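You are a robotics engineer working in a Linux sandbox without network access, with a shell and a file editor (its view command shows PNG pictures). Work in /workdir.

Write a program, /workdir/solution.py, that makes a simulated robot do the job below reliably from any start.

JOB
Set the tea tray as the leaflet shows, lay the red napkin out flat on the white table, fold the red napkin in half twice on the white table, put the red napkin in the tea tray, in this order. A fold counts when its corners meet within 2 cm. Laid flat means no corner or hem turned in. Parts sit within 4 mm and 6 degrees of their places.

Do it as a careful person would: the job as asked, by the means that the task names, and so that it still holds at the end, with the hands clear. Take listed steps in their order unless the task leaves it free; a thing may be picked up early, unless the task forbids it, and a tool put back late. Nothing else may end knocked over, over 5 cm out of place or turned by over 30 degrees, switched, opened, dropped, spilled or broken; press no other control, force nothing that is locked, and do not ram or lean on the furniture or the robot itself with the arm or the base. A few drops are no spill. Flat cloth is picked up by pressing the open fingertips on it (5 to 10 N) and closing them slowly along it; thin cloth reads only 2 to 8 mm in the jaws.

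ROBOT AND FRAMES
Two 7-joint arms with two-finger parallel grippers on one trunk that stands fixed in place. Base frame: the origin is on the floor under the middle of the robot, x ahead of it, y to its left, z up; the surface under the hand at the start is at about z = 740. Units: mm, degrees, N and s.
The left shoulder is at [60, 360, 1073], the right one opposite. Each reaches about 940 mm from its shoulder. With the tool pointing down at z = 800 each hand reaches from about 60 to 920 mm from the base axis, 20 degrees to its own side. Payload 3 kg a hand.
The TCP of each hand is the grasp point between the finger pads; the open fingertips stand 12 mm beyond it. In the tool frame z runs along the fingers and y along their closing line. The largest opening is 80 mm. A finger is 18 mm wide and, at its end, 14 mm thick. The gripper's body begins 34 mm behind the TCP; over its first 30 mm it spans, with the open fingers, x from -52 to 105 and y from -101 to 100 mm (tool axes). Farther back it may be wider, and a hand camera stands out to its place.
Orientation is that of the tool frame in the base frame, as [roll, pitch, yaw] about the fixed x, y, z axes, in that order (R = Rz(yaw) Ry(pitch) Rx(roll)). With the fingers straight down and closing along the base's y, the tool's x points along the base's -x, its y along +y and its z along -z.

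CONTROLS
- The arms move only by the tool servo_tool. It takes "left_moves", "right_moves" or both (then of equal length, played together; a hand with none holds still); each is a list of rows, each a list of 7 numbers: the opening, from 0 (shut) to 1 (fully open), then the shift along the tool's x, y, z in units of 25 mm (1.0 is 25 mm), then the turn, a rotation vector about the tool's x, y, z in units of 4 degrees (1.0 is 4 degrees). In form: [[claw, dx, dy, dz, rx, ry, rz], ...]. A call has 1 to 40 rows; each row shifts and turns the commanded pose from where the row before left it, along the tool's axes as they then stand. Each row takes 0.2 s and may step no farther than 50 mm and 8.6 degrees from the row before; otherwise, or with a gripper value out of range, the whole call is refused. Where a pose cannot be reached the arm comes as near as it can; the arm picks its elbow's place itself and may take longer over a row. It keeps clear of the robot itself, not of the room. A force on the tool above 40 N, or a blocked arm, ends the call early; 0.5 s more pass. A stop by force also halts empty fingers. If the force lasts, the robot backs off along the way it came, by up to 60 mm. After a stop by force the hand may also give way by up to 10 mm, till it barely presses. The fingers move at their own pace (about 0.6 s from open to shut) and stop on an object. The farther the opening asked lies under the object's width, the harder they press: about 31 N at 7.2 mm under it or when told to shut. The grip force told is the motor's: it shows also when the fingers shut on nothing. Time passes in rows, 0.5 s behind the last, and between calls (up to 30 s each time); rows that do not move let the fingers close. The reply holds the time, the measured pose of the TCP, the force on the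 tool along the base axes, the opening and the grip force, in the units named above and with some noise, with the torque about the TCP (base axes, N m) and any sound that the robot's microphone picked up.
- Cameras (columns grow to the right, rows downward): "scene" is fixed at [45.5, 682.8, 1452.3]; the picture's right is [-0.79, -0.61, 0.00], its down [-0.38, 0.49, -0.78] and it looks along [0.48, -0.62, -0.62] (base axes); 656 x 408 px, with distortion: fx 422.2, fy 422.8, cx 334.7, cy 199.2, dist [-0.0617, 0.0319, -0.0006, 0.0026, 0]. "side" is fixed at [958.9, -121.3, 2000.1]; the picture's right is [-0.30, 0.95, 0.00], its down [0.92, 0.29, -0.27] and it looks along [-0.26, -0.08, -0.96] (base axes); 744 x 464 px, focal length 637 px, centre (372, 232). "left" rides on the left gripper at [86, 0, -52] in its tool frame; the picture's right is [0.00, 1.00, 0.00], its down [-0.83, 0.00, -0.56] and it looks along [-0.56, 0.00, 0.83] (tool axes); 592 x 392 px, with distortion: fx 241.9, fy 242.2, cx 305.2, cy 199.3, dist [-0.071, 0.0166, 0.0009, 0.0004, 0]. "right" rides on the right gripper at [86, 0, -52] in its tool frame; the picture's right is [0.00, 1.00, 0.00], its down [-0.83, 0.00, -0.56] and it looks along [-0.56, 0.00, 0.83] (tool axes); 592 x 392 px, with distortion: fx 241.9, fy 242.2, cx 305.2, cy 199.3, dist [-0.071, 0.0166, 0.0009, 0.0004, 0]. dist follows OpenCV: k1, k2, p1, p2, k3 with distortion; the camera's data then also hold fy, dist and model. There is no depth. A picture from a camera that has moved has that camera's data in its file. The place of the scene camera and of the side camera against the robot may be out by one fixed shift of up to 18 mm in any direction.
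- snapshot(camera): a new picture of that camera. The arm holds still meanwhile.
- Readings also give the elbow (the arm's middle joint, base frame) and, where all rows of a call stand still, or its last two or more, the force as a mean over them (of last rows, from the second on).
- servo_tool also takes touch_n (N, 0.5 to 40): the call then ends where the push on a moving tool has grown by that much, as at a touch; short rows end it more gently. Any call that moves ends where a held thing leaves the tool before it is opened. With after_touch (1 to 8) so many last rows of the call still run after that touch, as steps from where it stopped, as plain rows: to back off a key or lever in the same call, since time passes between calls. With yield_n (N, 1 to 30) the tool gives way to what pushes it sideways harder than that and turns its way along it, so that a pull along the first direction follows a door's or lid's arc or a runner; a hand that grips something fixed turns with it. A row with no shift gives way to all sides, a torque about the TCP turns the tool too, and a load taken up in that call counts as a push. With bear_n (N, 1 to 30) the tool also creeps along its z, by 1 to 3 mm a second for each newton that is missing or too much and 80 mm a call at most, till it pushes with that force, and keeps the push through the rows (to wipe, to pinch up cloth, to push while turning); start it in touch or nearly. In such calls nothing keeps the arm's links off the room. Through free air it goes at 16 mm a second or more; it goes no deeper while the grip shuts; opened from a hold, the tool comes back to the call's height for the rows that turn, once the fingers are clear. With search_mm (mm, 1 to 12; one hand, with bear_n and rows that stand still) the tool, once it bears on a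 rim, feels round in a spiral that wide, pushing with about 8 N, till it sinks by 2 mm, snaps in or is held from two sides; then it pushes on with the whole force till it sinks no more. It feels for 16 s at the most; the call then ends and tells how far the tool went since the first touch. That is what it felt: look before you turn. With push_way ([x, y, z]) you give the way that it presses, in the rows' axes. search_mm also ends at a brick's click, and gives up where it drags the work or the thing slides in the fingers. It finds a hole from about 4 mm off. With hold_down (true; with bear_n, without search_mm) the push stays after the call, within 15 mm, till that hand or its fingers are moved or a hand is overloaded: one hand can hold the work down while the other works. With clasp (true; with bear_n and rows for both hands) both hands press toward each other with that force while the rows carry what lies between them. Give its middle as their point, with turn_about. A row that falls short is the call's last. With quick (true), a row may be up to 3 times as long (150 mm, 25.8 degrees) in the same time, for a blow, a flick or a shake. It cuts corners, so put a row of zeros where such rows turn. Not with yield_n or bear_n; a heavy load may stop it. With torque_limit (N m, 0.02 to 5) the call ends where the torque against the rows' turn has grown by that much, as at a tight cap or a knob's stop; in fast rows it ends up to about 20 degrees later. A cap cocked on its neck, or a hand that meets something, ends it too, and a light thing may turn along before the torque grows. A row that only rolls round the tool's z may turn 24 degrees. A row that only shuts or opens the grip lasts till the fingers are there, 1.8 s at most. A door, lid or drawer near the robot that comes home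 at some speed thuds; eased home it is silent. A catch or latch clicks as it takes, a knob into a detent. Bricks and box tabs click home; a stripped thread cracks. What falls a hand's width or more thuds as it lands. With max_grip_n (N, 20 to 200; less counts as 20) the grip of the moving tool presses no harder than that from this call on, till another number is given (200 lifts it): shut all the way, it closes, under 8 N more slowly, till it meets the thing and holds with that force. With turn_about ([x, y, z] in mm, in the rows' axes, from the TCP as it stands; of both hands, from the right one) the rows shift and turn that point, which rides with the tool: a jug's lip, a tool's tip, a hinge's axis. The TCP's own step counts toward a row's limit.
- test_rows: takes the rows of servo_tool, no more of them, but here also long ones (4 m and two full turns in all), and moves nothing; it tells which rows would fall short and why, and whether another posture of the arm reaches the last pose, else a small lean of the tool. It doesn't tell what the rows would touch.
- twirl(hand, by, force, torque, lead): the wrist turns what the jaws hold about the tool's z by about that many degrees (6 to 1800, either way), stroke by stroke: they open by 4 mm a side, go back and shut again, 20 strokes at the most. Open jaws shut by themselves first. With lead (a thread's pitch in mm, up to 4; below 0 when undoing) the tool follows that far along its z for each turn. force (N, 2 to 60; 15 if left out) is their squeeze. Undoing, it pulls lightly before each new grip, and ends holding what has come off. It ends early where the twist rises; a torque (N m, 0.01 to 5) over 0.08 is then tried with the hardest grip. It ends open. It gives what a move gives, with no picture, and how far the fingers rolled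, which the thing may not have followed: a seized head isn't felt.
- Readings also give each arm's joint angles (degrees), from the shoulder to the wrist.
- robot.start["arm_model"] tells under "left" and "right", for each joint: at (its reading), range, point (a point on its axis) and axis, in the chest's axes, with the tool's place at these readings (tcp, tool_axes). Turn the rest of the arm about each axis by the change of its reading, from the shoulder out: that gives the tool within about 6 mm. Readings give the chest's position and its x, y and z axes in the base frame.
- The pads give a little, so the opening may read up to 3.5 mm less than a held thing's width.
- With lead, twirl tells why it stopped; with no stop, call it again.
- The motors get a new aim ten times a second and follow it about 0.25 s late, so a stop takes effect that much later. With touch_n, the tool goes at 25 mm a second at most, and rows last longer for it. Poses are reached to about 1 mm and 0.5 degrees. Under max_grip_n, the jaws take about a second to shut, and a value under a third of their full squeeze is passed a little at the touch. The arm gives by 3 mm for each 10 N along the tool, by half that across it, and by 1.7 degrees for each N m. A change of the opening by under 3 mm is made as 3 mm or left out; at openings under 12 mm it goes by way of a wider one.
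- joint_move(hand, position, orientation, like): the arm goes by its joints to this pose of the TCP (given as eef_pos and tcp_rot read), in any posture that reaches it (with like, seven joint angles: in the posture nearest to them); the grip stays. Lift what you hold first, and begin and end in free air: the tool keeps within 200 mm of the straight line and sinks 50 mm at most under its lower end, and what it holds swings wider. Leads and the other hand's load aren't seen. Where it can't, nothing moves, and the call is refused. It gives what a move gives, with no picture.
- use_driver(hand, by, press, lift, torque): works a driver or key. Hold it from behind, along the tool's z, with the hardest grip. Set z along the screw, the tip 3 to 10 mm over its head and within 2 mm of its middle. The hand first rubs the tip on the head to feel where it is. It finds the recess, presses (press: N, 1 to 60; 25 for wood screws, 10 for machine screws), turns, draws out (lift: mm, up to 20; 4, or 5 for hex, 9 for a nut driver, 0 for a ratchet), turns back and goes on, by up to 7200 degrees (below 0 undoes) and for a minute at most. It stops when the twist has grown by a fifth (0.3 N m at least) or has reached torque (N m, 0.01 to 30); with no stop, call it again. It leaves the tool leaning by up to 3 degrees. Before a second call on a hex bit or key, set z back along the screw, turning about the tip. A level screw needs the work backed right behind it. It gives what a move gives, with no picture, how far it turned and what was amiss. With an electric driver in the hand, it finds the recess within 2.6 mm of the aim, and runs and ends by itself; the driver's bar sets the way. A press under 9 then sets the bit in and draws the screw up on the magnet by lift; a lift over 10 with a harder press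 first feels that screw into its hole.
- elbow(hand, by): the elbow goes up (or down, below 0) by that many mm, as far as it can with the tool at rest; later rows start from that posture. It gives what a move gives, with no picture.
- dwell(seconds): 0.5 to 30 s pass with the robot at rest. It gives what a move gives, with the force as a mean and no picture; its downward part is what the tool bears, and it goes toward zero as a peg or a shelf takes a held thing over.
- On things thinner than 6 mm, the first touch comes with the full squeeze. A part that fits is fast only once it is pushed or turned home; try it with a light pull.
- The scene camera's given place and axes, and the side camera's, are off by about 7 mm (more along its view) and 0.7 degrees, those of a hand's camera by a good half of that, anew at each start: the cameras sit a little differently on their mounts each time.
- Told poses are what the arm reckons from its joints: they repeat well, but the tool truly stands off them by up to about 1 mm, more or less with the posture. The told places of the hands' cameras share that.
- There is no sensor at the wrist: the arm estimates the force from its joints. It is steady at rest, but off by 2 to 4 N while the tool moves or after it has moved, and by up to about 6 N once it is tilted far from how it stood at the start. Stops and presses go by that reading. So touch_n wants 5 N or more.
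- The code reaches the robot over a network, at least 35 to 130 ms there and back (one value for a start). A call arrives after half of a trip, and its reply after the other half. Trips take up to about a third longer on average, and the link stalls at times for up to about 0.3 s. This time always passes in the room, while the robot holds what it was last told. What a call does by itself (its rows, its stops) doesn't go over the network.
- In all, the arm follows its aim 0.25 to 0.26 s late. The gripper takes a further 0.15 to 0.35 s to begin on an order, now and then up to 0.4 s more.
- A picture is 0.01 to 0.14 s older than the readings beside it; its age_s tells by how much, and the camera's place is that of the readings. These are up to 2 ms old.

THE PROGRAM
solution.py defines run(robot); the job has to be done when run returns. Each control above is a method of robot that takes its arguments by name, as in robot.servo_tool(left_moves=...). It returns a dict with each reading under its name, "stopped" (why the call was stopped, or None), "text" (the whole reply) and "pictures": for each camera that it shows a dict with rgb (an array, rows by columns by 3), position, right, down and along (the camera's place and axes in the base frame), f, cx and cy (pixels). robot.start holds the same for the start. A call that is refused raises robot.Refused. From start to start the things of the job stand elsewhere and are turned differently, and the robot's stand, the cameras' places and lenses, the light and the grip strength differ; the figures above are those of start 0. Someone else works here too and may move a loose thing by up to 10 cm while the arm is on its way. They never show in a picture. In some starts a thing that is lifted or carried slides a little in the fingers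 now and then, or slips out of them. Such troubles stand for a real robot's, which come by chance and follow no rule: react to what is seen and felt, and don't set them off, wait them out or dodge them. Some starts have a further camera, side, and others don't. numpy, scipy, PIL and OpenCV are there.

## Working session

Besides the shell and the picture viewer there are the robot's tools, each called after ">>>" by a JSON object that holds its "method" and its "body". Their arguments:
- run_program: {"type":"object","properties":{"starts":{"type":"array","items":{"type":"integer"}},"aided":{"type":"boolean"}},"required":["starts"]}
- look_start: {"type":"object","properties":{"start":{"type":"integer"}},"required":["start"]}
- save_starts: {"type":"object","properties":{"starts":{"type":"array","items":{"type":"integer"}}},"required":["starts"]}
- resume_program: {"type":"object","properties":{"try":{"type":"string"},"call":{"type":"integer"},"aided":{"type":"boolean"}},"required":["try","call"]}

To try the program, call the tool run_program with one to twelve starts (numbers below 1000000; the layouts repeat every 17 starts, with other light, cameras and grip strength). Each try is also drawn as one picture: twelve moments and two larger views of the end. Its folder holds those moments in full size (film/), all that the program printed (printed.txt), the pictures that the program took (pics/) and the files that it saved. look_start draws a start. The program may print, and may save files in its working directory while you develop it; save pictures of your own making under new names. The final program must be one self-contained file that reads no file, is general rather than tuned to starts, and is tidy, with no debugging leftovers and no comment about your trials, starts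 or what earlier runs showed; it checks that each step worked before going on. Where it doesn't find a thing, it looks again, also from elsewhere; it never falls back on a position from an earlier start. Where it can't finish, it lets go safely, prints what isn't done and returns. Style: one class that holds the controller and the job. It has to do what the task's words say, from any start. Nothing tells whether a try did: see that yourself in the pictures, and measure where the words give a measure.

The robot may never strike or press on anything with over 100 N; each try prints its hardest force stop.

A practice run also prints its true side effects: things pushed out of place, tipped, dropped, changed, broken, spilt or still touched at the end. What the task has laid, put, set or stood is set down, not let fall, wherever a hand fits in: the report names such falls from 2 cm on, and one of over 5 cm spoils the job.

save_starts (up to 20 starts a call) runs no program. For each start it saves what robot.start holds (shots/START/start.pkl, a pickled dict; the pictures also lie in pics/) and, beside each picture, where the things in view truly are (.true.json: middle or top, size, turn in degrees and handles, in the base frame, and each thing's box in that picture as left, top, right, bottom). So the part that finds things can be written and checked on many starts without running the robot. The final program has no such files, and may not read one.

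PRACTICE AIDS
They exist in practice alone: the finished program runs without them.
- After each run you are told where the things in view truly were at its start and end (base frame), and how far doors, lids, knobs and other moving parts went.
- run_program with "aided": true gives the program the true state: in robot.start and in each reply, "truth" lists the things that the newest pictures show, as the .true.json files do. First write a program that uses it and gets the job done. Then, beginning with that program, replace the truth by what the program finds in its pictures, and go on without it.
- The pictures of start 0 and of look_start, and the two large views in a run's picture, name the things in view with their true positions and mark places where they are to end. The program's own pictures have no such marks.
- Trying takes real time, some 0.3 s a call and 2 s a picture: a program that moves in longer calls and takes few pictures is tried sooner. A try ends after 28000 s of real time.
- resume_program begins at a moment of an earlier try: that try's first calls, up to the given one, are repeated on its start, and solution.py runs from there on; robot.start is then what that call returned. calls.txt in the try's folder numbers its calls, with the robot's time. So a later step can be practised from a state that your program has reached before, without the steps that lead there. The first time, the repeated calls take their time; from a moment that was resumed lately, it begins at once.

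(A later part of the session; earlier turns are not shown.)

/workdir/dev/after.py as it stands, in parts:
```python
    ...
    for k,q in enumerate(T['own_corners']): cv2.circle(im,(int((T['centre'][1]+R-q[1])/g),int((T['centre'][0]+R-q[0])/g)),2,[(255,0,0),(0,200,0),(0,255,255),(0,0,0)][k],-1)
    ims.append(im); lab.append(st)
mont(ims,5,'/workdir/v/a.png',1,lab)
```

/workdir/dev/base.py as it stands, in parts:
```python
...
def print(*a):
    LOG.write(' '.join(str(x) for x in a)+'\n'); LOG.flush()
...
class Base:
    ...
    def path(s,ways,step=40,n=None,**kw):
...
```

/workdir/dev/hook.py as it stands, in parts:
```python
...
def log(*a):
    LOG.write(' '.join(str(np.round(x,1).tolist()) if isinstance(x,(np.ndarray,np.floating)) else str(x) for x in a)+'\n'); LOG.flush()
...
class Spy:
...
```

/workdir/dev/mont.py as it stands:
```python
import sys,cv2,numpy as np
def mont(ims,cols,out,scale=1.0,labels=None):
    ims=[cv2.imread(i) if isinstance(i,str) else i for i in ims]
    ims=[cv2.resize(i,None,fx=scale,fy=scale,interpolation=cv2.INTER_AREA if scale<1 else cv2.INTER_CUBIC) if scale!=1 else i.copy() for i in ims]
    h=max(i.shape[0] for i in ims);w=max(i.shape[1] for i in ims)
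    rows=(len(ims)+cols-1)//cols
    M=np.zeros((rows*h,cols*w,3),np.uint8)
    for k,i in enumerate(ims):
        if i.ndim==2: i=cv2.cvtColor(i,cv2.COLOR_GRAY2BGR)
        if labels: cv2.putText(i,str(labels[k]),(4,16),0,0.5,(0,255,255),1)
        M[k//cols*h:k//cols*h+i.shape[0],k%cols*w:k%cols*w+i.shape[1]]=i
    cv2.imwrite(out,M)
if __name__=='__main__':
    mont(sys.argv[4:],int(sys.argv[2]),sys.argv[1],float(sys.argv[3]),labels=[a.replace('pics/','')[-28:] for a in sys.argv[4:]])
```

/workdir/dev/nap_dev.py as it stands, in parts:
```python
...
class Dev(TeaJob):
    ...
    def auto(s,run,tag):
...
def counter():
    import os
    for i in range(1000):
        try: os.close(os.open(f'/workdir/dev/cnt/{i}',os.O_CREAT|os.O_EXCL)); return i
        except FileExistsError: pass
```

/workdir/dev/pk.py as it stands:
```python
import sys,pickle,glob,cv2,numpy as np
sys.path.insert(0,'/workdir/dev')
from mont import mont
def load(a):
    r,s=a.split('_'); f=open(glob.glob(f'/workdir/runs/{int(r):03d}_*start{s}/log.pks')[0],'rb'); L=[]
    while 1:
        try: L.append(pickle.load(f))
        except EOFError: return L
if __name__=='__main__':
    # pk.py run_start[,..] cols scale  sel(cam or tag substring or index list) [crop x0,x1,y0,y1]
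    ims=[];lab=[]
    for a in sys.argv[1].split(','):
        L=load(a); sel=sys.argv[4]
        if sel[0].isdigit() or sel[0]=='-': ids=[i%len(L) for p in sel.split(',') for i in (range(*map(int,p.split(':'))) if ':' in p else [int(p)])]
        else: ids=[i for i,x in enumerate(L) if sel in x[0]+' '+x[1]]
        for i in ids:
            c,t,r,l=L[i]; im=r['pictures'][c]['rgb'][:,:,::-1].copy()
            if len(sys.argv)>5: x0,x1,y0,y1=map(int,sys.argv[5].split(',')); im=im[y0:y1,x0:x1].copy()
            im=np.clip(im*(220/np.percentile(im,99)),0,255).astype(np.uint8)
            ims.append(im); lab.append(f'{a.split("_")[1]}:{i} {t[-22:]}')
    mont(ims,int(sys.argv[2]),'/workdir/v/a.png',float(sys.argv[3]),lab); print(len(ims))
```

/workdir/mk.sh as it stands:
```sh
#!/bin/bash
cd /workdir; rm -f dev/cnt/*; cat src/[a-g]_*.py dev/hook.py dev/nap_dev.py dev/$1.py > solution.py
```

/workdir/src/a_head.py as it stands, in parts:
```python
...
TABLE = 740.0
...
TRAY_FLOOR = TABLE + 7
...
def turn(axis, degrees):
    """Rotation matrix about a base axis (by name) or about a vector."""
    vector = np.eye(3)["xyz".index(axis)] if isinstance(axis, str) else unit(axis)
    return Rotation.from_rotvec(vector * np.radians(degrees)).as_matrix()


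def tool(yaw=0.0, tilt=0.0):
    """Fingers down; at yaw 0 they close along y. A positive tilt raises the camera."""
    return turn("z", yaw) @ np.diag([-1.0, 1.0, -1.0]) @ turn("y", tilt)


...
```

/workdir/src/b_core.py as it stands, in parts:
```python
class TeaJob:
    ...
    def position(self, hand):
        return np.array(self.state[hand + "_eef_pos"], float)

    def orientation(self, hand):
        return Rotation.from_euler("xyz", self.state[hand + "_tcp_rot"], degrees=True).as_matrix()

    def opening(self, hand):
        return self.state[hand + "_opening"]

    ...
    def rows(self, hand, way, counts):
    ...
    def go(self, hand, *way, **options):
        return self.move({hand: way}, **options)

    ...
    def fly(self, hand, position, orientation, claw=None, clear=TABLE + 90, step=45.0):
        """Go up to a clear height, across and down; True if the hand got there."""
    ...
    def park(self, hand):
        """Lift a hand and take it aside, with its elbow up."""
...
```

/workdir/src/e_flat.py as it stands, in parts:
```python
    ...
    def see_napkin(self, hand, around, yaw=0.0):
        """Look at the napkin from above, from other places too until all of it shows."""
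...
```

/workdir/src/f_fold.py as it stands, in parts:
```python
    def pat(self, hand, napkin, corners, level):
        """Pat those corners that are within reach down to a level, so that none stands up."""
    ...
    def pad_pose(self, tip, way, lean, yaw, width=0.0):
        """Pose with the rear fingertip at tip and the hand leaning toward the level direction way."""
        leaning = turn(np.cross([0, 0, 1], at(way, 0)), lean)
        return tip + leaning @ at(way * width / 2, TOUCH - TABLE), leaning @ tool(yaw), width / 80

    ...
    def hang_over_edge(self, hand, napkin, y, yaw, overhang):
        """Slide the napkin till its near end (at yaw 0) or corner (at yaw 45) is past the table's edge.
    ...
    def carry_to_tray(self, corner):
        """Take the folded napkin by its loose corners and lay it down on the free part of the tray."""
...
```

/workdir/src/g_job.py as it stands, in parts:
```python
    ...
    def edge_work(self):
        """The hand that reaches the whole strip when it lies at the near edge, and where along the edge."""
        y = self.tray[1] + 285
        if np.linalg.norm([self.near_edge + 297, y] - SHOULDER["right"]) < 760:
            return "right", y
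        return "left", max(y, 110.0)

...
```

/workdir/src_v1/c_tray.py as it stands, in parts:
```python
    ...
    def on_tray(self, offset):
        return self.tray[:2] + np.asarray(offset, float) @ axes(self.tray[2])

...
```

>>> {"method": "resume_program", "body": {"try": "063_start45", "call": 219, "aided": true}}

```text
start 45: the program ran to its end; ended at 464 s after 24 calls; force stops 0; side effects: red napkin is still touched; picture: runs/065_start45/film.png
truly, at the start (base frame, mm): tea glass middle [480.0, 73.0, 784.0], turned 149.0 degrees; tea infuser middle [482.0, -365.0, 776.0], turned 76.0 degrees; sugar pot middle [462.0, -239.0, 768.0], turned 86.0 degrees; sugar pot lid middle [483.0, -22.0, 756.0], turned 60.0 degrees; milk jug middle [468.0, -133.0, 774.0], turned -178.0 degrees; red napkin middle [622.0, 289.0, 744.0], its own corners [[662.0, 258.0, 741.0], [736.0, 464.0, 741.0], [589.0, 257.0, 741.0], [503.0, 120.0, 741.0]], 71% lying open; white table top [725.0, -67.0, 740.0], turned 90.0 degrees; tea tray top [675.0, -112.0, 747.0], turned -90.0 degrees; tea tray middle [675.0, -160.0, 750.0], turned -90.0 degrees
truly, at the end (base frame, mm): tea glass middle [761.0, -289.0, 791.0], turned 149.0 degrees; tea infuser middle [761.0, -289.0, 811.0], turned 77.0 degrees; sugar pot middle [674.0, -289.0, 775.0], turned 55.0 degrees; sugar pot lid middle [673.0, -289.0, 811.0], turned 142.0 degrees; milk jug middle [589.0, -289.0, 781.0], turned -179.0 degrees; red napkin middle [470.0, 132.0, 744.0], its own corners [[392.0, 138.0, 787.0], [393.0, 132.0, 784.0], [396.0, 119.0, 778.0], [371.0, 133.0, 742.0]], 27% lying open; white table top [725.0, -67.0, 740.0], turned 90.0 degrees; tea tray top [675.0,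 -112.0, 747.0], turned -90.0 degrees; pizza box right lid wing middle [490.0, 709.0, 741.0], turned to 0.0 degrees (shut 90.0, open 0.0); pizza box right back ear middle [481.0, 840.0, 741.0], turned to 0.0 degrees (shut 90.0, open 0.0); pizza box lid flap middle [608.0, 590.0, 741.0], turned to 0.0 degrees (shut 90.0, open 0.0); pizza box lid middle [608.0, 713.0, 741.0], turned to 0.0 degrees (shut 90.0, open 0.0); tea tray middle [675.0, -160.0, 750.0], turned -90.0 degrees; pizza box back wall middle [608.0, 840.0, 741.0], turned to -0.0 degrees (shut 90.0, open 0.0)
truly, parts that move: pizza box right lid wing turns from 90 (shut) to 0 (open) degrees: 0 at the start, 0 to 0 on the way, 0 at the end; pizza box right back ear turns from 90 (shut) to 0 (open) degrees: 0 at the start, 0 to 0 on the way, 0 at the end; pizza box lid flap turns from 90 (shut) to 0 (open) degrees: 0 at the start, 0 to 0 on the way, 0 at the end; pizza box lid turns from 90 (shut) to 0 (open) degrees: 0 at the start, 0 to 0 on the way, 0 at the end; pizza box back wall turns from 90 (shut) to 0 (open) degrees: -0 at the start, -0 to -0 on the way, -0 at the end; pizza box left lid wing turns from 90 (shut) to 0 (open) degrees: 0 at the start, 0 to 0 on the way, 0 at the end
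```

```bash
cd /workdir; grep -h "^T\|^N\|^S" runs/064*/log.txt runs/065*/log.txt | cut -c1-200
```

```text
S restored _start40 0.8
N c[-201.  296.] yaw -45.0 size [163. 165.] gap 5 area 0.27 | [316  89](-3,-5,-7) (0,0,-4) (5,-3,12) (4,-7,-6) top 758.0 max 21
T end [-34.0, 82.7]
T before open 76.9 base (-35,-7) (-32,-4) (-27,12) (-28,-6) | tool(side,close,depth) (-1,34,5) (-6,31,7) (-3,20,20) (0,28,4)
T arc0 open 76.9 base (-28,-7) (-32,6) (-27,12) (-28,-7) | tool(side,close,depth) (0,37,5) (-6,36,19) (-3,29,23) (0,37,5)
T arc1 open 76.9 base (-27,-2) (-30,14) (-25,19) (-27,-1) | tool(side,close,depth) (0,37,5) (-6,34,21) (-3,28,24) (1,37,6)
T arc2 open 76.9 base (-24,5) (-26,23) (-20,26) (-24,5) | tool(side,close,depth) (0,37,6) (-6,32,23) (-3,26,24) (1,37,6)
T arc3 open 76.9 base (-21,9) (-22,30) (-16,32) (-19,10) | tool(side,close,depth) (0,38,5) (-6,31,25) (-3,25,25) (1,35,5)
T arc4 open 76.9 base (-16,14) (-14,37) (-10,37) (-9,12) | tool(side,close,depth) (0,37,6) (-8,27,27) (-5,24,25) (1,31,2)
T arc5 open 76.9 base (-12,17) (-6,42) (-3,42) (-5,14) | tool(side,close,depth) (0,37,5) (-6,23,27) (-3,20,26) (0,32,0)
T arc6 open 76.9 base (-5,21) (2,45) (6,45) (0,16) | tool(side,close,depth) (-1,37,5) (-11,21,25) (-8,17,24) (0,33,0)
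T half open 14.8 base (-1,45) (4,51) (10,50) (-25,6) | tool(side,close,depth) (-8,8,23) (-10,0,26) (-7,-4,23) (1,43,-5)
T shut open 2.8 base (-7,46) (-7,48) (-6,46) (-34,-1) | tool(side,close,depth) (-9,0,24) (-8,0,26) (-5,0,24) (0,41,-10)
S restored _start45 0.3
N c[-193.  294.] yaw -45.0 size [169. 163.] gap 8 area 0.26 | [375 134](-9,2,-2) (0,0,0) (9,-12,7) (0,0,-2) top 762.0 max 25
T end [-29.5, 134.3]
T before open 77.0 base (-31,-2) (-22,0) (-13,7) (-22,-2) | tool(side,close,depth) (-1,33,11) (0,24,9) (12,13,13) (0,25,8)
T arc0 open 77.0 base (-26,-1) (-22,7) (-13,9) (-22,-2) | tool(side,close,depth) (-1,37,11) (0,30,18) (13,21,16) (0,33,9)
T arc1 open 77.0 base (-25,4) (-21,11) (-12,11) (-22,-2) | tool(side,close,depth) (-1,37,11) (0,31,17) (13,22,14) (0,36,5)
T arc2 open 77.0 base (-21,8) (-17,21) (-10,18) (-19,2) | tool(side,close,depth) (-2,37,11) (0,28,22) (13,23,16) (0,37,5)
T arc3 open 77.0 base (-19,12) (-13,27) (-8,21) (-17,7) | tool(side,close,depth) (-1,37,11) (1,26,23) (14,24,16) (0,37,6)
T arc4 open 77.0 base (-15,17) (-8,32) (-4,26) (-10,12) | tool(side,close,depth) (-2,37,12) (2,25,23) (15,24,16) (0,34,5)
T arc5 open 77.0 base (-9,20) (-1,37) (0,31) (0,10) | tool(side,close,depth) (-2,36,10) (1,23,24) (15,23,17) (0,30,-1)
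T arc6 open 77.0 base (-5,22) (4,40) (4,33) (4,11) | tool(side,close,depth) (-1,37,11) (4,21,25) (18,24,18) (0,31,-1)
T half open 14.9 base (-1,47) (3,46) (6,39) (-3,14) | tool(side,close,depth) (-4,8,28) (1,4,26) (15,3,18) (1,21,-1)
T shut open 2.6 base (-5,47) (-4,44) (-1,38) (-26,2) | tool(side,close,depth) (-4,0,29) (1,0,26) (14,0,19) (0,34,-5)
```

```bash
cd /workdir; cat > dev/e36.py <<'E'
class X(Dev):
    def rel(s,tag):
        s.robot.snapshot(camera='right'); C=np.array(s.robot.T['red napkin']['own_corners']); R=s.orientation('right'); p=s.position('right')
        L=(C-p)@R
        log('T',tag,'open',s.opening('right'),'F',s.state['right_contact_force'],'base',' '.join('(%d,%d)'%(c[0]-s.near_edge,c[2]-740) for c in C),'| tool',' '.join('(%d,%d,%d)'%(l[0],l[1],12-l[2]) for l in L))
    def scoop(self, hand, end, depth):
        ahead, yaw, lean, wide, depth = np.array([1.0, 0.0]), 90, self.P['lean'], 76.0, self.P['depth']
        hinge = self.near_edge + 9
        arc = [np.array([hinge - (hinge - end[0]) * np.cos(angle) + push, end[1],
                         TABLE + 1 + (hinge - end[0]) * np.sin(angle)]) - turn("y", lean) @ [0, 0, depth]
               for angle, push in zip(np.radians(np.linspace(0, 55, 7)), self.P['push'])]
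        def pose(tip, width=wide): return self.pad_pose(tip, ahead, lean, yaw, width)
        self.fly(hand, *pose(arc[0] + [-25, 0, 45]), clear=TABLE + 130)
        self.go(hand, pose(arc[0] + [-25, 0, -1]), pose(arc[0] + [-14, 0, -1]), step=12); self.rel('before')
        for i,a in enumerate(arc):
            self.go(hand, pose(a), step=6)
            if i%2==0: self.rel(f'arc{i}')
        widths, rise = np.linspace(wide, 0, 11), np.array([6.0, 0, 8])
        P=[pose(arc[-1] + rise * i / 12, widths[max(0, i - 2)])[:2] + (widths[min(i, 10)] / 80,) for i in range(1, 13)]
        self.go(hand,*P,step=6); self.rel('shut')
        return arc[-1]+rise
def run(robot):
    s=X(Spy(robot)); s.auto(63,'fold2'); y=s.edge_work()[1]; k=counter()
    if k==0:
        for e,yy in ((251,185),(301,-15),(351,85),(351,35),(401,-15),(451,135)):
            for lean in (-20,-30,-35,-45):
                way=[s.pad_pose(np.array([e-32,yy,TABLE+z]),np.array([1.,0]),lean,90,76) for z in (130,-25)]
                r=s.robot.test_rows(right_moves=s.rows('right',way,[6,3])); log('R',e,yy,lean,r['text'][:150].replace('\n',' '))
    s.P=dict(lean=-32,depth=23,push=(7,8,8,7,6,5,4),over=28)
    n=s.see_napkin('right',np.array([s.near_edge+80,y+10])); n,end=s.hang_over_edge('right',n,y+10,45,s.P['over']); log('T end',end-[s.near_edge,0])
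    s.carry_to_tray(end)
    n=s.see_napkin("right", s.on_tray([-20, 48])); s.pat("right", n, n["corners"][1:2], TRAY_FLOOR + 4); s.see_napkin("right", s.on_tray([-20, 48]))
E
./mk.sh e36
```

```text
(no output)
```

>>> {"method": "resume_program", "body": {"try": "063_start40", "call": 207, "aided": true}}

```text
start 40: the program ran to its end; ended at 482 s after 63 calls; force stops 0; side effects: none; picture: runs/066_start40/film.png
truly, at the start (base frame, mm): tea glass middle [416.0, 10.0, 784.0], turned 124.0 degrees; tea infuser middle [437.0, -465.0, 776.0], turned 53.0 degrees; sugar pot middle [417.0, -356.0, 768.0], turned 29.0 degrees; sugar pot lid middle [424.0, -104.0, 756.0], turned 105.0 degrees; milk jug middle [437.0, -193.0, 774.0], turned 101.0 degrees; red napkin middle [546.0, 214.0, 744.0], its own corners [[584.0, 180.0, 741.0], [671.0, 381.0, 741.0], [512.0, 185.0, 741.0], [416.0, 53.0, 741.0]], 70% lying open; white table top [675.0, -117.0, 740.0], turned 90.0 degrees; tea tray top [625.0, -162.0, 747.0], turned -90.0 degrees; tea tray middle [625.0, -210.0, 750.0], turned -90.0 degrees; leaflet middle [891.0, -250.0, 873.0], turned -87.0 degrees
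truly, at the end (base frame, mm): tea glass middle [711.0, -340.0, 791.0], turned 124.0 degrees; tea infuser middle [711.0, -339.0, 811.0], turned 63.0 degrees; sugar pot middle [625.0, -339.0, 775.0], turned 29.0 degrees; sugar pot lid middle [625.0, -339.0, 811.0], turned 176.0 degrees; milk jug middle [539.0, -339.0, 781.0], turned 101.0 degrees; red napkin middle [617.0, -143.0, 750.0], its own corners [[540.0, -66.0, 748.0], [549.0, -67.0, 749.0], [550.0, -76.0, 755.0], [541.0, -74.0, 748.0]], 27% lying open; white table top [675.0, -117.0, 740.0], turned 90.0 degrees; tea tray top [625.0, -162.0, 747.0], turned -90.0 degrees; pizza box right lid wing middle [440.0, 659.0, 741.0], turned to 0.0 degrees (shut 90.0, open 0.0); tea tray middle [625.0, -210.0, 750.0], turned -90.0 degrees; pizza box right back ear middle [431.0, 790.0, 741.0], turned to 0.0 degrees (shut 90.0, open 0.0); pizza box lid middle [558.0, 663.0, 741.0], turned to 0.0 degrees (shut 90.0, open 0.0); pizza box lid flap middle [558.0, 540.0, 741.0], turned to 0.0 degrees (shut 90.0, open 0.0); pizza box back wall middle [558.0, 790.0, 741.0], turned to -0.0 degrees (shut 90.0, open 0.0); leaflet middle [891.0, -250.0, 873.0], turned -87.0 degrees; pizza box right side middle [430.0, 922.0, 741.0], turned to 0.0 degrees (shut 90.0, open 0.0)
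truly, parts that move: pizza box right lid wing turns from 90 (shut) to 0 (open) degrees: 0 at the start, 0 to 0 on the way, 0 at the end; pizza box right back ear turns from 90 (shut) to 0 (open) degrees: 0 at the start, 0 to 0 on the way, 0 at the end; pizza box lid turns from 90 (shut) to 0 (open) degrees: 0 at the start, 0 to 0 on the way, 0 at the end; pizza box lid flap turns from 90 (shut) to 0 (open) degrees: 0 at the start, 0 to 0 on the way, 0 at the end; pizza box back wall turns from 90 (shut) to 0 (open) degrees: -0 at the start, -0 to -0 on the way, -0 at the end; pizza box right side turns from 90 (shut) to 0 (open) degrees: 0 at the start, 0 to 0 on the way, 0 at the end; pizza box left lid wing turns from 90 (shut) to 0 (open) degrees: 0 at the start, 0 to 0 on the way, 0 at the end
```

>>> {"method": "resume_program", "body": {"try": "063_start45", "call": 219, "aided": true}}

```text
start 45: the program ran to its end; ended at 500 s after 33 calls; force stops 0; side effects: none; picture: runs/067_start45/film.png
truly, at the start (base frame, mm): tea glass middle [480.0, 73.0, 784.0], turned 149.0 degrees; tea infuser middle [482.0, -365.0, 776.0], turned 76.0 degrees; sugar pot middle [462.0, -239.0, 768.0], turned 86.0 degrees; sugar pot lid middle [483.0, -22.0, 756.0], turned 60.0 degrees; milk jug middle [468.0, -133.0, 774.0], turned -178.0 degrees; red napkin middle [622.0, 289.0, 744.0], its own corners [[662.0, 258.0, 741.0], [736.0, 464.0, 741.0], [589.0, 257.0, 741.0], [503.0, 120.0, 741.0]], 71% lying open; white table top [725.0, -67.0, 740.0], turned 90.0 degrees; tea tray top [675.0, -112.0, 747.0], turned -90.0 degrees; tea tray middle [675.0, -160.0, 750.0], turned -90.0 degrees
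truly, at the end (base frame, mm): tea glass middle [761.0, -289.0, 791.0], turned 149.0 degrees; tea infuser middle [761.0, -289.0, 811.0], turned 77.0 degrees; sugar pot middle [674.0, -289.0, 775.0], turned 55.0 degrees; sugar pot lid middle [673.0, -289.0, 811.0], turned 142.0 degrees; milk jug middle [589.0, -289.0, 781.0], turned -179.0 degrees; red napkin middle [665.0, -98.0, 750.0], its own corners [[590.0, -16.0, 749.0], [596.0, -26.0, 750.0], [594.0, -40.0, 758.0], [591.0, -22.0, 748.0]], 27% lying open; white table top [725.0, -67.0, 740.0], turned 90.0 degrees; tea tray top [675.0, -112.0, 747.0], turned -90.0 degrees; tea tray middle [675.0, -160.0, 750.0], turned -90.0 degrees; pizza box right lid wing middle [490.0, 709.0, 741.0], turned to 0.0 degrees (shut 90.0, open 0.0); pizza box right back ear middle [481.0, 840.0, 741.0], turned to 0.0 degrees (shut 90.0, open 0.0); pizza box lid flap middle [608.0, 590.0, 741.0], turned to 0.0 degrees (shut 90.0, open 0.0); pizza box lid middle [608.0, 713.0, 741.0], turned to 0.0 degrees (shut 90.0, open 0.0); leaflet middle [934.0, -174.0, 873.0], turned -87.0 degrees; pizza box back wall middle [608.0, 840.0, 741.0], turned to -0.0 degrees (shut 90.0, open 0.0)
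truly, parts that move: pizza box right lid wing turns from 90 (shut) to 0 (open) degrees: 0 at the start, 0 to 0 on the way, 0 at the end; pizza box right back ear turns from 90 (shut) to 0 (open) degrees: 0 at the start, 0 to 0 on the way, 0 at the end; pizza box lid flap turns from 90 (shut) to 0 (open) degrees: 0 at the start, 0 to 0 on the way, 0 at the end; pizza box lid turns from 90 (shut) to 0 (open) degrees: 0 at the start, 0 to 0 on the way, 0 at the end; pizza box back wall turns from 90 (shut) to 0 (open) degrees: -0 at the start, -0 to -0 on the way, -0 at the end
```

```bash
cd /workdir; grep -h "^T\|^N\|^R" runs/066*/log.txt runs/067*/log.txt | cut -c1-200
```

```text
R 251 185 -20 right hand would fall short: row 9 (row 9: the arm would meet the robot's body; short by 4.0 mm and 0.0 degrees; no clear posture reaches the last pos
R 251 185 -30 right hand would fall short: row 6, 7, 8, 9 (row 6: the arm would meet the other arm; short by 11.0 mm and 4.0 degrees; no clear posture reaches the l
R 251 185 -35 right hand would fall short: row 6, 7, 8, 9 (row 6: the arm would meet the other arm; short by 26.0 mm and 10.0 degrees; no clear posture reaches the 
R 251 185 -45 right hand would fall short: row 5, 6, 7, 8, 9 (row 5: the arm would meet the other arm; short by 12.0 mm and 5.0 degrees; no clear posture reaches th
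R 301 -15 -20 every row is in reach
R 301 -15 -30 every row is in reach
R 301 -15 -35 every row is in reach
R 301 -15 -45 right hand would fall short: row 9 (row 9: the arm would meet the robot's body; short by 13.0 mm and 0.0 degrees; no clear posture reaches the last po
R 351 85 -20 every row is in reach
R 351 85 -30 every row is in reach
R 351 85 -35 every row is in reach
R 351 85 -45 every row is in reach
R 351 35 -20 every row is in reach
R 351 35 -30 every row is in reach
R 351 35 -35 every row is in reach
R 351 35 -45 every row is in reach
R 401 -15 -20 every row is in reach
R 401 -15 -30 every row is in reach
R 401 -15 -35 every row is in reach
R 401 -15 -45 every row is in reach
R 451 135 -20 every row is in reach
R 451 135 -30 every row is in reach
R 451 135 -35 every row is in reach
R 451 135 -45 every row is in reach
N c[-200.  295.] yaw -45.0 size [164. 165.] gap 6 area 0.27 | [316  89](-3,-5,-7) (0,0,-4) (5,-3,12) (4,-7,-6) top 758.0 max 21
N c[-194.  296.] yaw -45.0 size [163. 165.] gap 5 area 0.27 | [322  90](-4,-5,-2) (0,0,1) (5,-3,10) (3,-8,-2) top 758.0 max 15
T end [-29.1, 83.7]
T before open 77.5 F [-1.2, 0.1, -1.4] base (-30,-2) (-26,1) (-21,10) (-23,-2) | tool (-1,35,17) (-6,30,17) (-3,21,22) (1,29,13)
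T arc0 open 77.5 F [-1.8, -0.4, -0.1] base (-20,-3) (-24,13) (-19,17) (-21,-3) | tool (0,37,18) (-6,32,33) (-4,26,34) (1,38,18)
T arc2 open 77.5 F [-1.3, -0.5, 0.3] base (-16,10) (-16,28) (-10,31) (-17,12) | tool (-1,37,18) (-7,27,33) (-4,20,33) (2,36,20)
T arc4 open 77.5 F [-1.1, -0.3, -0.5] base (-18,28) (-17,27) (-14,26) (-14,21) | tool (-3,37,27) (-6,37,26) (-3,35,23) (1,37,19)
T arc6 open 77.5 F [-1.6, 0.6, 0.4] base (-11,37) (-8,38) (-5,37) (-7,30) | tool (-2,37,28) (-7,34,27) (-3,32,24) (1,37,19)
T shut open 3.1 F [-1.0, -0.1, -0.2] base (-6,45) (-6,47) (-4,45) (-2,38) | tool (-3,0,27) (-6,0,29) (0,0,26) (1,1,19)
N c[-0. 64.] yaw 0.0 size [171. 164.] gap 8 area 0.28 | [549 -67](-9,1,8) (0,0,9) (1,-10,18) (-8,-7,8) top 768.0 max 18
N c[-0. 64.] yaw 0.0 size [171. 164.] gap 8 area 0.28 | [549 -67](-9,1,8) (0,0,9) (1,-9,15) (-8,-7,8) top 768.0 max 16
N c[-193.  294.] yaw -44.5 size [169. 163.] gap 9 area 0.26 | [375 134](-9,2,-2) (0,0,0) (9,-12,7) (0,0,-2) top 762.0 max 25
T end [-29.5, 133.8]
T before open 77.0 F [-2.0, 1.3, -0.3] base (-31,-2) (-22,0) (-13,7) (-22,-2) | tool (-1,34,17) (0,25,14) (11,14,15) (0,26,12)
T arc0 open 77.0 F [-2.3, 1.1, -0.8] base (-31,-2) (-22,0) (-13,7) (-22,-2) | tool (-2,46,24) (0,37,21) (11,26,22) (0,39,19)
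T arc2 open 77.0 F [-1.0, 0.6, 0.9] base (-27,18) (-20,15) (-12,12) (-19,12) | tool (-2,42,30) (0,37,24) (12,32,17) (0,38,21)
T arc4 open 77.0 F [-0.4, 0.1, 0.8] base (-18,30) (-14,25) (-9,18) (-13,21) | tool (-3,36,28) (0,35,22) (12,35,13) (0,36,18)
T arc6 open 77.0 F [-1.3, 0.4, 0.4] base (-9,41) (-5,37) (-1,30) (-4,31) | tool (-3,34,29) (0,33,23) (13,33,15) (0,35,18)
T shut open 3.6 F [0.1, -0.2, 1.4] base (-6,45) (-3,42) (0,37) (-1,36) | tool (-4,0,27) (0,0,23) (15,-1,17) (0,0,17)
N c[-2. 60.] yaw -0.5 size [168. 170.] gap 9 area 0.28 | [597 -26](-6,10,11) (0,0,11) (-3,-14,18) (-5,4,8) top 768.0 max 25
N c[-2. 60.] yaw -1.0 size [168. 168.] gap 10 area 0.28 | [596 -26](-6,10,9) (0,0,10) (-2,-14,18) (-5,4,8) top 768.0 max 26
```

```bash
cd /workdir; python3 - <<'E'
import sys,re,numpy as np,cv2
sys.path.insert(0,'dev')
src=open('dev/after.py').read()
open('dev/top.py','w').write('''# top.py R spec... ; spec = run_start:index or run_start:tag:offset
import sys,numpy as np,cv2
sys.path.insert(0,'/workdir/dev')
from pk import load
from mont import mont
ims=[];lab=[]
for spec in sys.argv[3:]:
    a=spec.split(':'); L=load(a[0])
    i=int(a[1]) if len(a)==2 else [i for i,x in enumerate(L) if a[1] in x[1]][-1]+int(a[2])
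    c,t,r,l=L[i]; p=r['pictures'][c]; T=[t for t in r['truth'] if t['name']=='red napkin'][0]
    R=int(sys.argv[1]); g=R/150
'''+src[src.index('    X,Y='):].replace('lab.append(st)','lab.append(spec)').replace('mont(ims,5','mont(ims,int(sys.argv[2])'))
E
python3 dev/top.py 190 4 63_41:first_fold:0 63_41:first_fold:1 63_40:first_fold:1 63_45:first_fold:1 63_41:second_fold:2 63_40:second_fold:2 63_43:second_fold:2 63_45:second_fold:2; grep -h "^N\|^H" runs/063_start41/log.txt | grep -B4 -A3 "^H left" | cut -c1-170; grep -h "first_fold" runs/063_start41/log.txt | tail -12 | cut -c1-150
```

```text
N c[-66. 431.] yaw -7.5 size [315. 315.] gap 10 area 0.98 | [634 449](-41,-304,1) (0,0,1) (-309,43,10) (-344,-264,1) top 750.0 max 439
N c[-66. 415.] yaw -3.5 size [314. 316.] gap 10 area 0.97 | [625 445](-22,-307,1) (0,0,1) (-309,23,10) (-328,-283,1) top 750.0 max 437
N c[-67. 416.] yaw -3.5 size [314. 315.] gap 10 area 0.97 | [625 445](-21,-307,1) (0,0,1) (-310,26,1) (-328,-283,1) top 745.0 max 441
N c[-67. 415.] yaw -3.5 size [314. 316.] gap 10 area 0.98 | [625 445](-21,-307,1) (0,0,1) (-310,26,1) (-328,-283,1) top 745.0 max 441
H left 1.7 aim 2.1 at 1.7 
H right 2.0 aim 0.6 at 0.7 
N c[-77. 425.] yaw -5.0 size [160. 317.] gap 18 area 0.49 | [534 435](-26,-278,2) (0,0,2) (-11,34,1) (-27,-282,1) top 768.0 max 316
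N c[-94. 423.] yaw -6.5 size [321. 158.] gap 17 area 0.49 | [314 407](273,-33,2) (0,0,2) (-35,-13,1) (276,-35,1) top 765.0 max 312
  #162 [321] both/first_fold left n=1 [469.5, 434.8, 760.5] [-179.8, 0.2, 86.6] F [1.0, 1.3, 1.8] open 40.0 
  #162 [321] both/first_fold right n=1 [452.9, 170.1, 761.0] [-179.8, 0.2, -93.8] F [0.0, -0.7, 0.0] open 40.0 
  #163 [327] first_fold/first_fold left n=16 [469.8, 434.2, 753.6] [-179.9, 0.3, 86.3] F [0.5, -1.7, 7.6] open 1.7 
  #163 [327] first_fold/first_fold right n=16 [453.0, 171.7, 753.6] [-179.9, 0.2, -93.6] F [0.9, -0.7, 7.6] open 2.0 
  #164 [329] both/first_fold left n=7 [469.5, 434.9, 785.2] [179.7, 0.2, 86.8] F [1.3, -3.2, 0.2] open 1.7 
  #164 [329] both/first_fold right n=7 [452.5, 170.1, 784.0] [-179.8, -0.2, -93.6] F [0.8, 1.2, -0.6] open 2.0 
  #165 [334] both/first_fold left n=18 [568.2, 428.2, 917.5] [-179.7, 0.0, 86.3] F [-0.2, -1.3, 2.1] open 1.7 
  #165 [334] both/first_fold right n=18 [550.0, 164.1, 916.7] [179.9, -0.1, -93.6] F [1.2, 1.3, 0.8] open 2.0 
  #166 [338] both/first_fold left n=19 [391.3, 440.0, 760.0] [179.8, -0.2, 86.8] F [1.6, -2.4, 1.4] open 1.7 
  #166 [338] both/first_fold right n=19 [374.8, 175.9, 761.3] [180.0, 0.0, -93.6] F [0.5, 0.6, 0.0] open 2.0 
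  #167 [341] first_fold/first_fold left n=7 [391.9, 440.6, 830.3] [179.9, -0.2, 86.8] F [-0.3, -0.6, -1.0] open 31.6 
  #167 [341] first_fold/first_fold right n=7 [374.4, 174.8, 830.2] [180.0, 0.0, -93.6] F [0.9, -2.0, -1.1] open 31.9 
```

View /workdir/v/a.png

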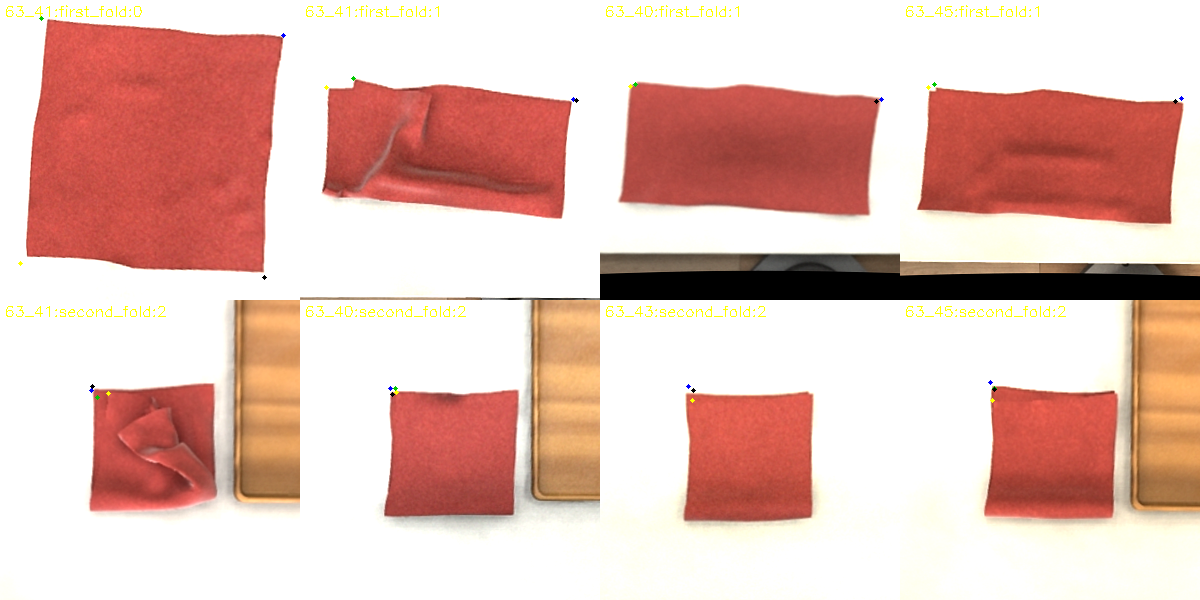

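```bash
cd /workdir; python3 - <<'E'
import sys,re,glob,subprocess
sys.path.insert(0,'dev')
sp=[]
for s in range(34,46):
    L=open(f'runs/050_start{s}/log.txt').read().split('\n'); i=[k for k,l in enumerate(L) if l.startswith('S fold1')][0]
    sp.append(f"50_{s}:"+[l.split()[3] for l in L[i:] if ' snap ' in l][0])
subprocess.run(['python3','dev/top.py','185','4']+sp)
E
python3 - <<'E'
import cv2,numpy as np
a=cv2.imread('/workdir/v/a.png'); a=np.vstack([a[i*300:i*300+25].tolist()+a[i*300+70:i*300+235].tolist() for i in range(3)]).astype(np.uint8); cv2.imwrite('/workdir/v/a.png',a)
E
for s in $(seq 34 45); do echo -n "$s: "; grep "first_fold" runs/050_start$s/log.txt | grep "n=16" | awk '{printf "%s ", $NF}'; grep -A4 "^S fold1" runs/050_start$s/log.txt | grep "^N" | cut -d'|' -f2; done
```

```text
34: 1.9 1.9  [661 400](-3,-311,2) (0,0,2) (-5,6,1) (-13,-307,1) top 755.0 max 317
35: 39.6 2.0 2.0  [669 290](-3,-312,3) (0,0,2) (-5,9,1) (-9,-307,1) top 754.0 max 321
36: 1.9 2.3  [621 251](-21,-311,2) (0,0,2) (-4,8,1) (-28,-305,1) top 756.0 max 319
37: 2.0 2.0  [658 304](-4,-311,2) (0,0,2) (-3,7,1) (-11,-306,1) top 754.0 max 318
38: 1.9 2.2 1.9 2.2  [528 250](-9,-311,2) (0,0,2) (-5,6,1) (-15,-306,1) top 756.0 max 317
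39: 39.9 1.9 2.1  [608 302](4,-312,1) (0,0,2) (-7,8,1) (-2,-306,1) top 756.0 max 320
40: 1.9 2.0  [562 344](-11,-312,1) (0,0,2) (-5,-5,1) (-45,-317,2) top 763.0 max 320
41: 2.0 2.0  [533 445](-24,-309,2) (0,0,2) (-4,8,1) (-30,-303,1) top 756.0 max 318
42: 1.9 1.9  [560 351](-4,-314,1) (0,0,2) (-6,8,1) (-11,-303,1) top 756.0 max 322
43: 40.1 2.1 2.1  [659 249](-3,-309,2) (0,0,2) (-5,9,1) (-7,-303,1) top 756.0 max 318
44: 2.0 2.0  [621 352](-14,-310,2) (0,0,2) (-4,10,1) (-20,-305,1) top 755.0 max 320
45: 1.9 1.7  [607 404](4,-313,1) (0,0,1) (-24,-10,1) (-36,-281,1) top 760.0 max 313
```

View /workdir/v/a.png

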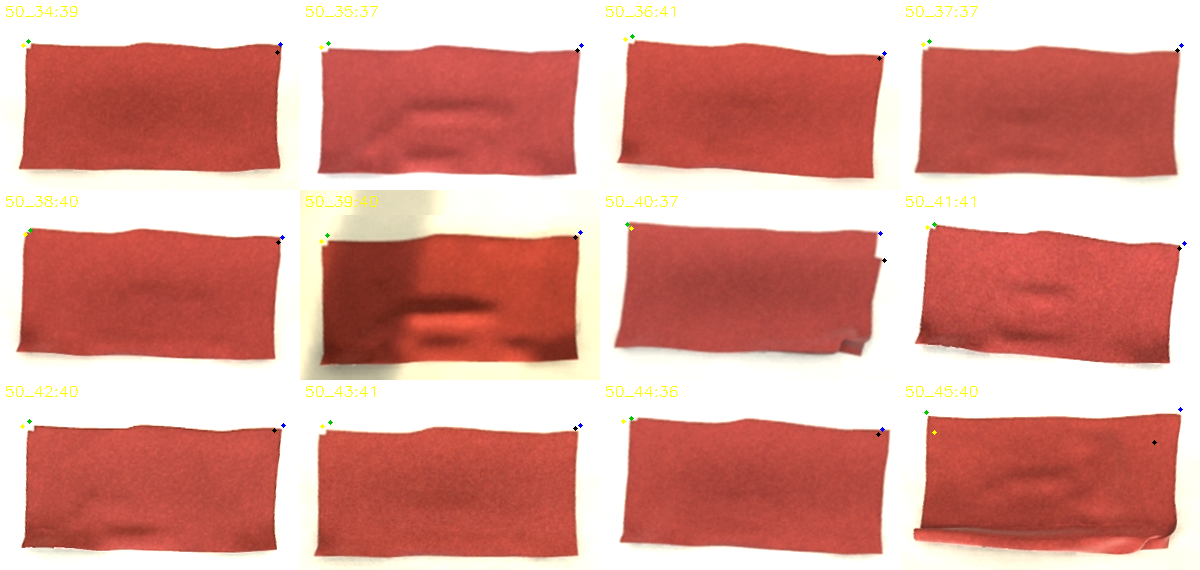

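```bash
cd /workdir; for s in 36 38 39 40 42 44 46 49; do grep "^T [0-9]" runs/061_start$s/log.txt | head -2 | sed "s/^/$s /"; done; python3 - <<'E'
import sys,cv2,numpy as np
sys.path.insert(0,'dev')
from pk import load
from mont import mont
ims=[];lab=[]
for s in (36,38,39,40,42,44,46,49):
    L=load(f'61_{s}'); ids=[i for i,x in enumerate(L) if ' w' in x[1]][:2]
    for i in ids:
        c,t,r,l=L[i]; im=r['pictures'][c]['rgb'][110:310,155:455,::-1].astype(float); im=np.clip(im*(420/np.percentile(r['pictures'][c]['rgb'],99)),0,255).astype(np.uint8).copy()
        ims.append(im); lab.append(f'{s} {c} {t.split(" ",1)[1]}')
mont(ims,4,'v/a.png',1,lab)
E
```

```text
36 T 44 5 -4 L -12 270 2.3 R -14 262 1.9 sides 313 306
38 T 44 5 -4 L -11 267 2.2 R 10 266 1.4 sides 310 308
38 T 36 27 0 L -4 268 1.9 R -3 257 1.9 sides 317 300
39 T 44 5 0 L -2 267 2.1 R -5 263 1.9 sides 310 306
40 T 44 5 4 L 5 268 2.2 R 2 262 1.8 sides 311 302
42 T 44 5 -4 L 4 280 1.6 R -20 263 1.9 sides 314 303
42 T 36 20 0 L -3 264 1.9 R -19 257 1.6 sides 315 305
44 T 36 27 -4 L 13 244 1.8 R -16 262 1.8 sides 309 310
46 T 36 5 0 L -1 265 1.8 R -6 262 1.4 sides 310 308
49 T 36 27 0 L -3 265 2.1 R 0 261 2.1 sides 310 309
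```

View /workdir/v/a.png

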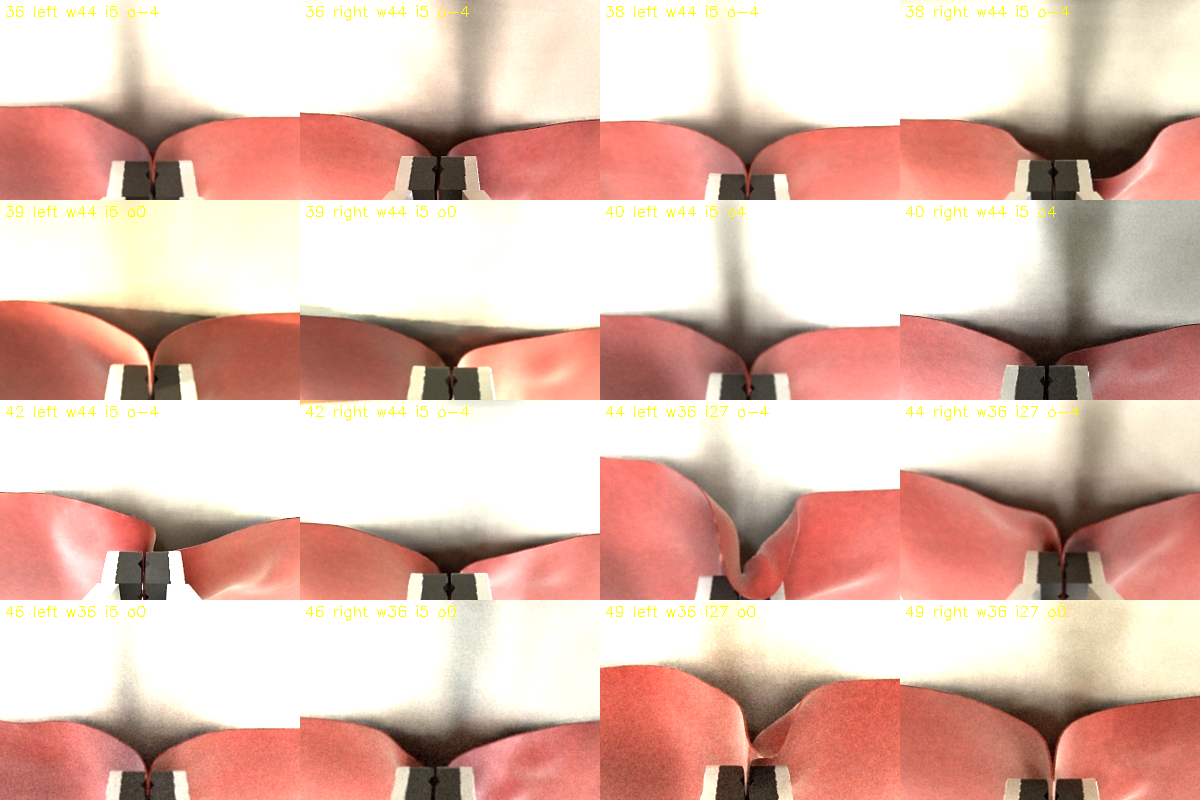

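```bash
cd /workdir; for d in runs/050_* runs/063_*; do python3 - $d <<'E'
import sys,re,numpy as np
L=open(sys.argv[1]+'/log.txt').read().split('\n'); i=[k for k,l in enumerate(L) if l.startswith('F2')][0]
C=[np.array(eval(l[2:])) for l in L[:i] if l.startswith('C [')][-2]; h=[l.split()[3] for l in L[:i] if 'scoop/second' in l][0]
n=[l for l in L[i:] if l.startswith('N')][0].split('|')[1]
print(sys.argv[1][5:],h,L[i][3:24],'strip c2-c1',(C[2]-C[1])[:2],'c3-c0',(C[3]-C[0])[:2],n[10:])
E
done; sed -n 1,60p dev/flip.py | head -70
```

```text
050_start34 left drawn 20.9 depth 34.5 strip c2-c1 [-4 -5] c3-c0 [-3 -9] (-2,1,2) (0,0,2) (-5,-4,9) (-5,-8,1) top 760.0 max 10
050_start35 left drawn 17.9 depth 31.7 strip c2-c1 [-6 -5] c3-c0 [-5 -6] (-4,9,2) (0,0,2) (-5,-6,9) (-9,3,1) top 761.0 max 17
050_start36 right drawn 21.0 depth 35.8 strip c2-c1 [-6 -4] c3-c0 [-5 -6] (10,6,2) (0,0,3) (-5,-2,14) (5,0,1) top 761.0 max 21
050_start37 left drawn 18.0 depth 32.9 strip c2-c1 [-4 -3] c3-c0 [-4 -7] (-9,9,2) (0,0,2) (-2,-12,5) (-13,2,1) top 760.0 max 22
050_start38 right drawn 22.5 depth 37.0 strip c2-c1 [-4 -5] c3-c0 [-4 -6] (10,6,2) (0,0,3) (-6,-5,11) (5,1,1) top 761.0 max 21
050_start39 right drawn 21.0 depth 35.4 strip c2-c1 [-5 -6] c3-c0 [-6 -5] (8,6,2) (0,0,3) (-5,-4,10) (2,0,1) top 759.0 max 18
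050_start40 right drawn 18.0 depth 32.3 strip c2-c1 [ 5 -5] c3-c0 [  9 -37] (97,32,1) (0,0,16) (-6,7,5) (105,-4,2) top 780.0 max 112
050_start41 right drawn 24.0 depth 38.5 strip c2-c1 [-6 -4] c3-c0 [-5 -6] (15,4,2) (0,0,3) (-7,-3,14) (9,-2,1) top 759.0 max 26
050_start42 right drawn 20.8 depth 35.7 strip c2-c1 [-5 -6] c3-c0 [-10  -6] (12,3,1) (0,0,3) (-6,-4,17) (2,-3,1) top 763.0 max 25
050_start43 left drawn 22.3 depth 37.3 strip c2-c1 [-5 -5] c3-c0 [-5 -3] (14,4,2) (0,0,3) (-8,-3,16) (8,1,1) top 760.0 max 27
050_start44 left drawn 24.0 depth 37.8 strip c2-c1 [-7 -4] c3-c0 [-5 -5] (-3,3,2) (0,0,2) (-5,-1,6) (-7,-2,1) top 763.0 max 7
050_start45 left drawn 13.5 depth 28.1 strip c2-c1 [ 10 -25] c3-c0 [-26 -45] (32,8,1) (0,0,2) (-27,-19,9) (7,-35,1) top 780.0 max 65
063_start40 right drawn 21.0 depth 34.9 strip c2-c1 [-3 -4] c3-c0 [-7 -4] (0,7,2) (0,0,3) (-7,-2,17) (-8,4,1) top 759.0 max 19
063_start41 right drawn 9.0 depth 23.8  strip c2-c1 [-30 -17] c3-c0 [ 4 -1] (10,8,2) (0,0,3) (5,-14,13) (14,7,1) top 785.0 max 26
063_start43 left drawn 3.6 depth 17.7  strip c2-c1 [-3 -3] c3-c0 [-5 -5] (4,6,2) (0,0,3) (-13,1,5) (-1,0,1) top 762.0 max 18
063_start45 left drawn 13.5 depth 27.8 strip c2-c1 [-8 -3] c3-c0 [-7 -5] (7,5,2) (0,0,3) (-15,3,7) (-1,0,1) top 764.0 max 23
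VARS={'A':dict(H=70,lean=lambda t:36*t-20,off=0),
 'B':dict(H=70,lean=lambda t:np.interp(t,[0,.12,.7,1],[-20,-30,-30,16]),off=0),
 'C':dict(H=45,lean=lambda t:np.interp(t,[0,.15,.7,1],[-20,-25,-25,16]),off=0),
 'D':dict(H=70,lean=lambda t:np.interp(t,[0,.12,.7,1],[-20,-30,-30,16]),off=14),
}
def trial(s,hand,y,name,last=False):
    v=VARS[name]; spot=np.array([s.near_edge+140,y])
    for i in range(4):
        strip=TeaJob.see_napkin(s,hand,spot)
        goal=np.array([s.near_edge - OVERHANG + (strip["centre"] - s.end_of(strip, -1))[0], y])
        if np.all(np.abs(strip["centre"] - goal) < [4, 25]) and abs(strip["yaw"]) < 3: break
        s.slide(hand, strip["centre"], goal, -strip["yaw"])
    C0=np.array(s.robot.T['red napkin']['own_corners']); o=np.argsort(C0[:,0])[::-1]; C0=C0[o]
    if np.linalg.norm(C0[2]-C0[3])>22 or np.linalg.norm(C0[0]-C0[1])>22: log('T bad start',C0.astype(int).tolist()); return False
    ahead, yaw, (along,across) = np.array([1.0, 0.0]), 90 if hand == "right" else -90, axes(strip["yaw"])
    near, far = s.end_of(strip, -1)+across*v['off'], s.end_of(strip, 1)+across*v['off']
    start = s.scoop(hand, near) - at(along * v.get('pull',16), 0)
    s.go(hand, s.pad_pose(start, ahead, -20, yaw), step=4)
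    def tip(goal,t): return start + (at(goal, TABLE + 14) - start) * t * (1 + 0.15 * np.sin(np.pi * t)) + [0, 0, v['H'] * np.sin(np.pi * t)]
    def arch(goal, shares): return [s.pad_pose(tip(goal,t), ahead, v['lean'](t), yaw) for t in shares]
    def rel(p):
        s.robot.tag=' '+name; s.robot.snapshot(camera=hand); s.robot.tag=''; C=np.array(s.robot.T['red napkin']['own_corners'])[o]; return C, ' '.join('(%d,%d,%d)'%(c[0]-p[0],c[1]-c0[1],c[2]-p[2]) for c,c0 in zip(C[2:],C0[2:]))
    s.go(hand, *arch(far - along * 45, np.linspace(0, 0.6, 9)[1:]), step=20)
    C,mid=rel(tip(far-along*45,.6)); drawn=(C0-C)[:2,0].mean()-2.5; depth = drawn - (near - start[:2]) @ along
    goal = far - along * (drawn + depth + 4)
    s.go(hand, *arch(goal, np.linspace(0.6, 1, 8)[1:]), step=20)
    C,end=rel(tip(goal,1)); log('T',name,'drawn %.0f depth %.0f'%(drawn,depth),'mid',mid,'end',end)
    if last:
        s.let_down(hand, at(goal, TABLE + 14), ahead, yaw); s.see_napkin(hand,strip['centre']+[70,0]); return True
    e=start+[50,0,-4]
    back=[s.pad_pose(e+(at(goal,TABLE+14)-e)*t+[0,0,70*np.sin(np.pi*t)],ahead,28*t-12,yaw) for t in np.linspace(1,0,12)[1:]]
    s.go(hand,*back,step=30); s.let_down(hand,e,-ahead,yaw)
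    return True
```

```bash
cd /workdir; cat > dev/e37.py <<'E'
def run(robot):
    s=Dev(Spy(robot)); 
    for hand,other in (('right','left'),('left','right')):
        s.park(other); s.fly(hand,np.array([330.,170,TABLE+335]),tool(0,10),1.0)
        for e,yy in ((251,145),(251,160),(251,175),(251,220),(251,300),(301,110),(401,110),(451,110)):
            out=[]
            for lean in (-20,-24,-28,-32):
                way=[s.pad_pose(np.array([e+x,yy,TABLE+z]),np.array([1.,0]),lean,90 if hand=='right' else -90,80) for x,z in ((-22,130),(-22,-21),(0,10))]
                r=s.robot.test_rows(**{hand+'_moves':s.rows(hand,way,[6,3,1])}); t=r['text']
                out.append('ok' if 'every row' in t else t[t.index('(row')+5:].replace('the arm would meet','')[:48])
            log('R',hand,e,yy,out)
    log('R',list(r.keys()),r['stopped'])
E
./mk.sh e37
```

```text
(no output)
```

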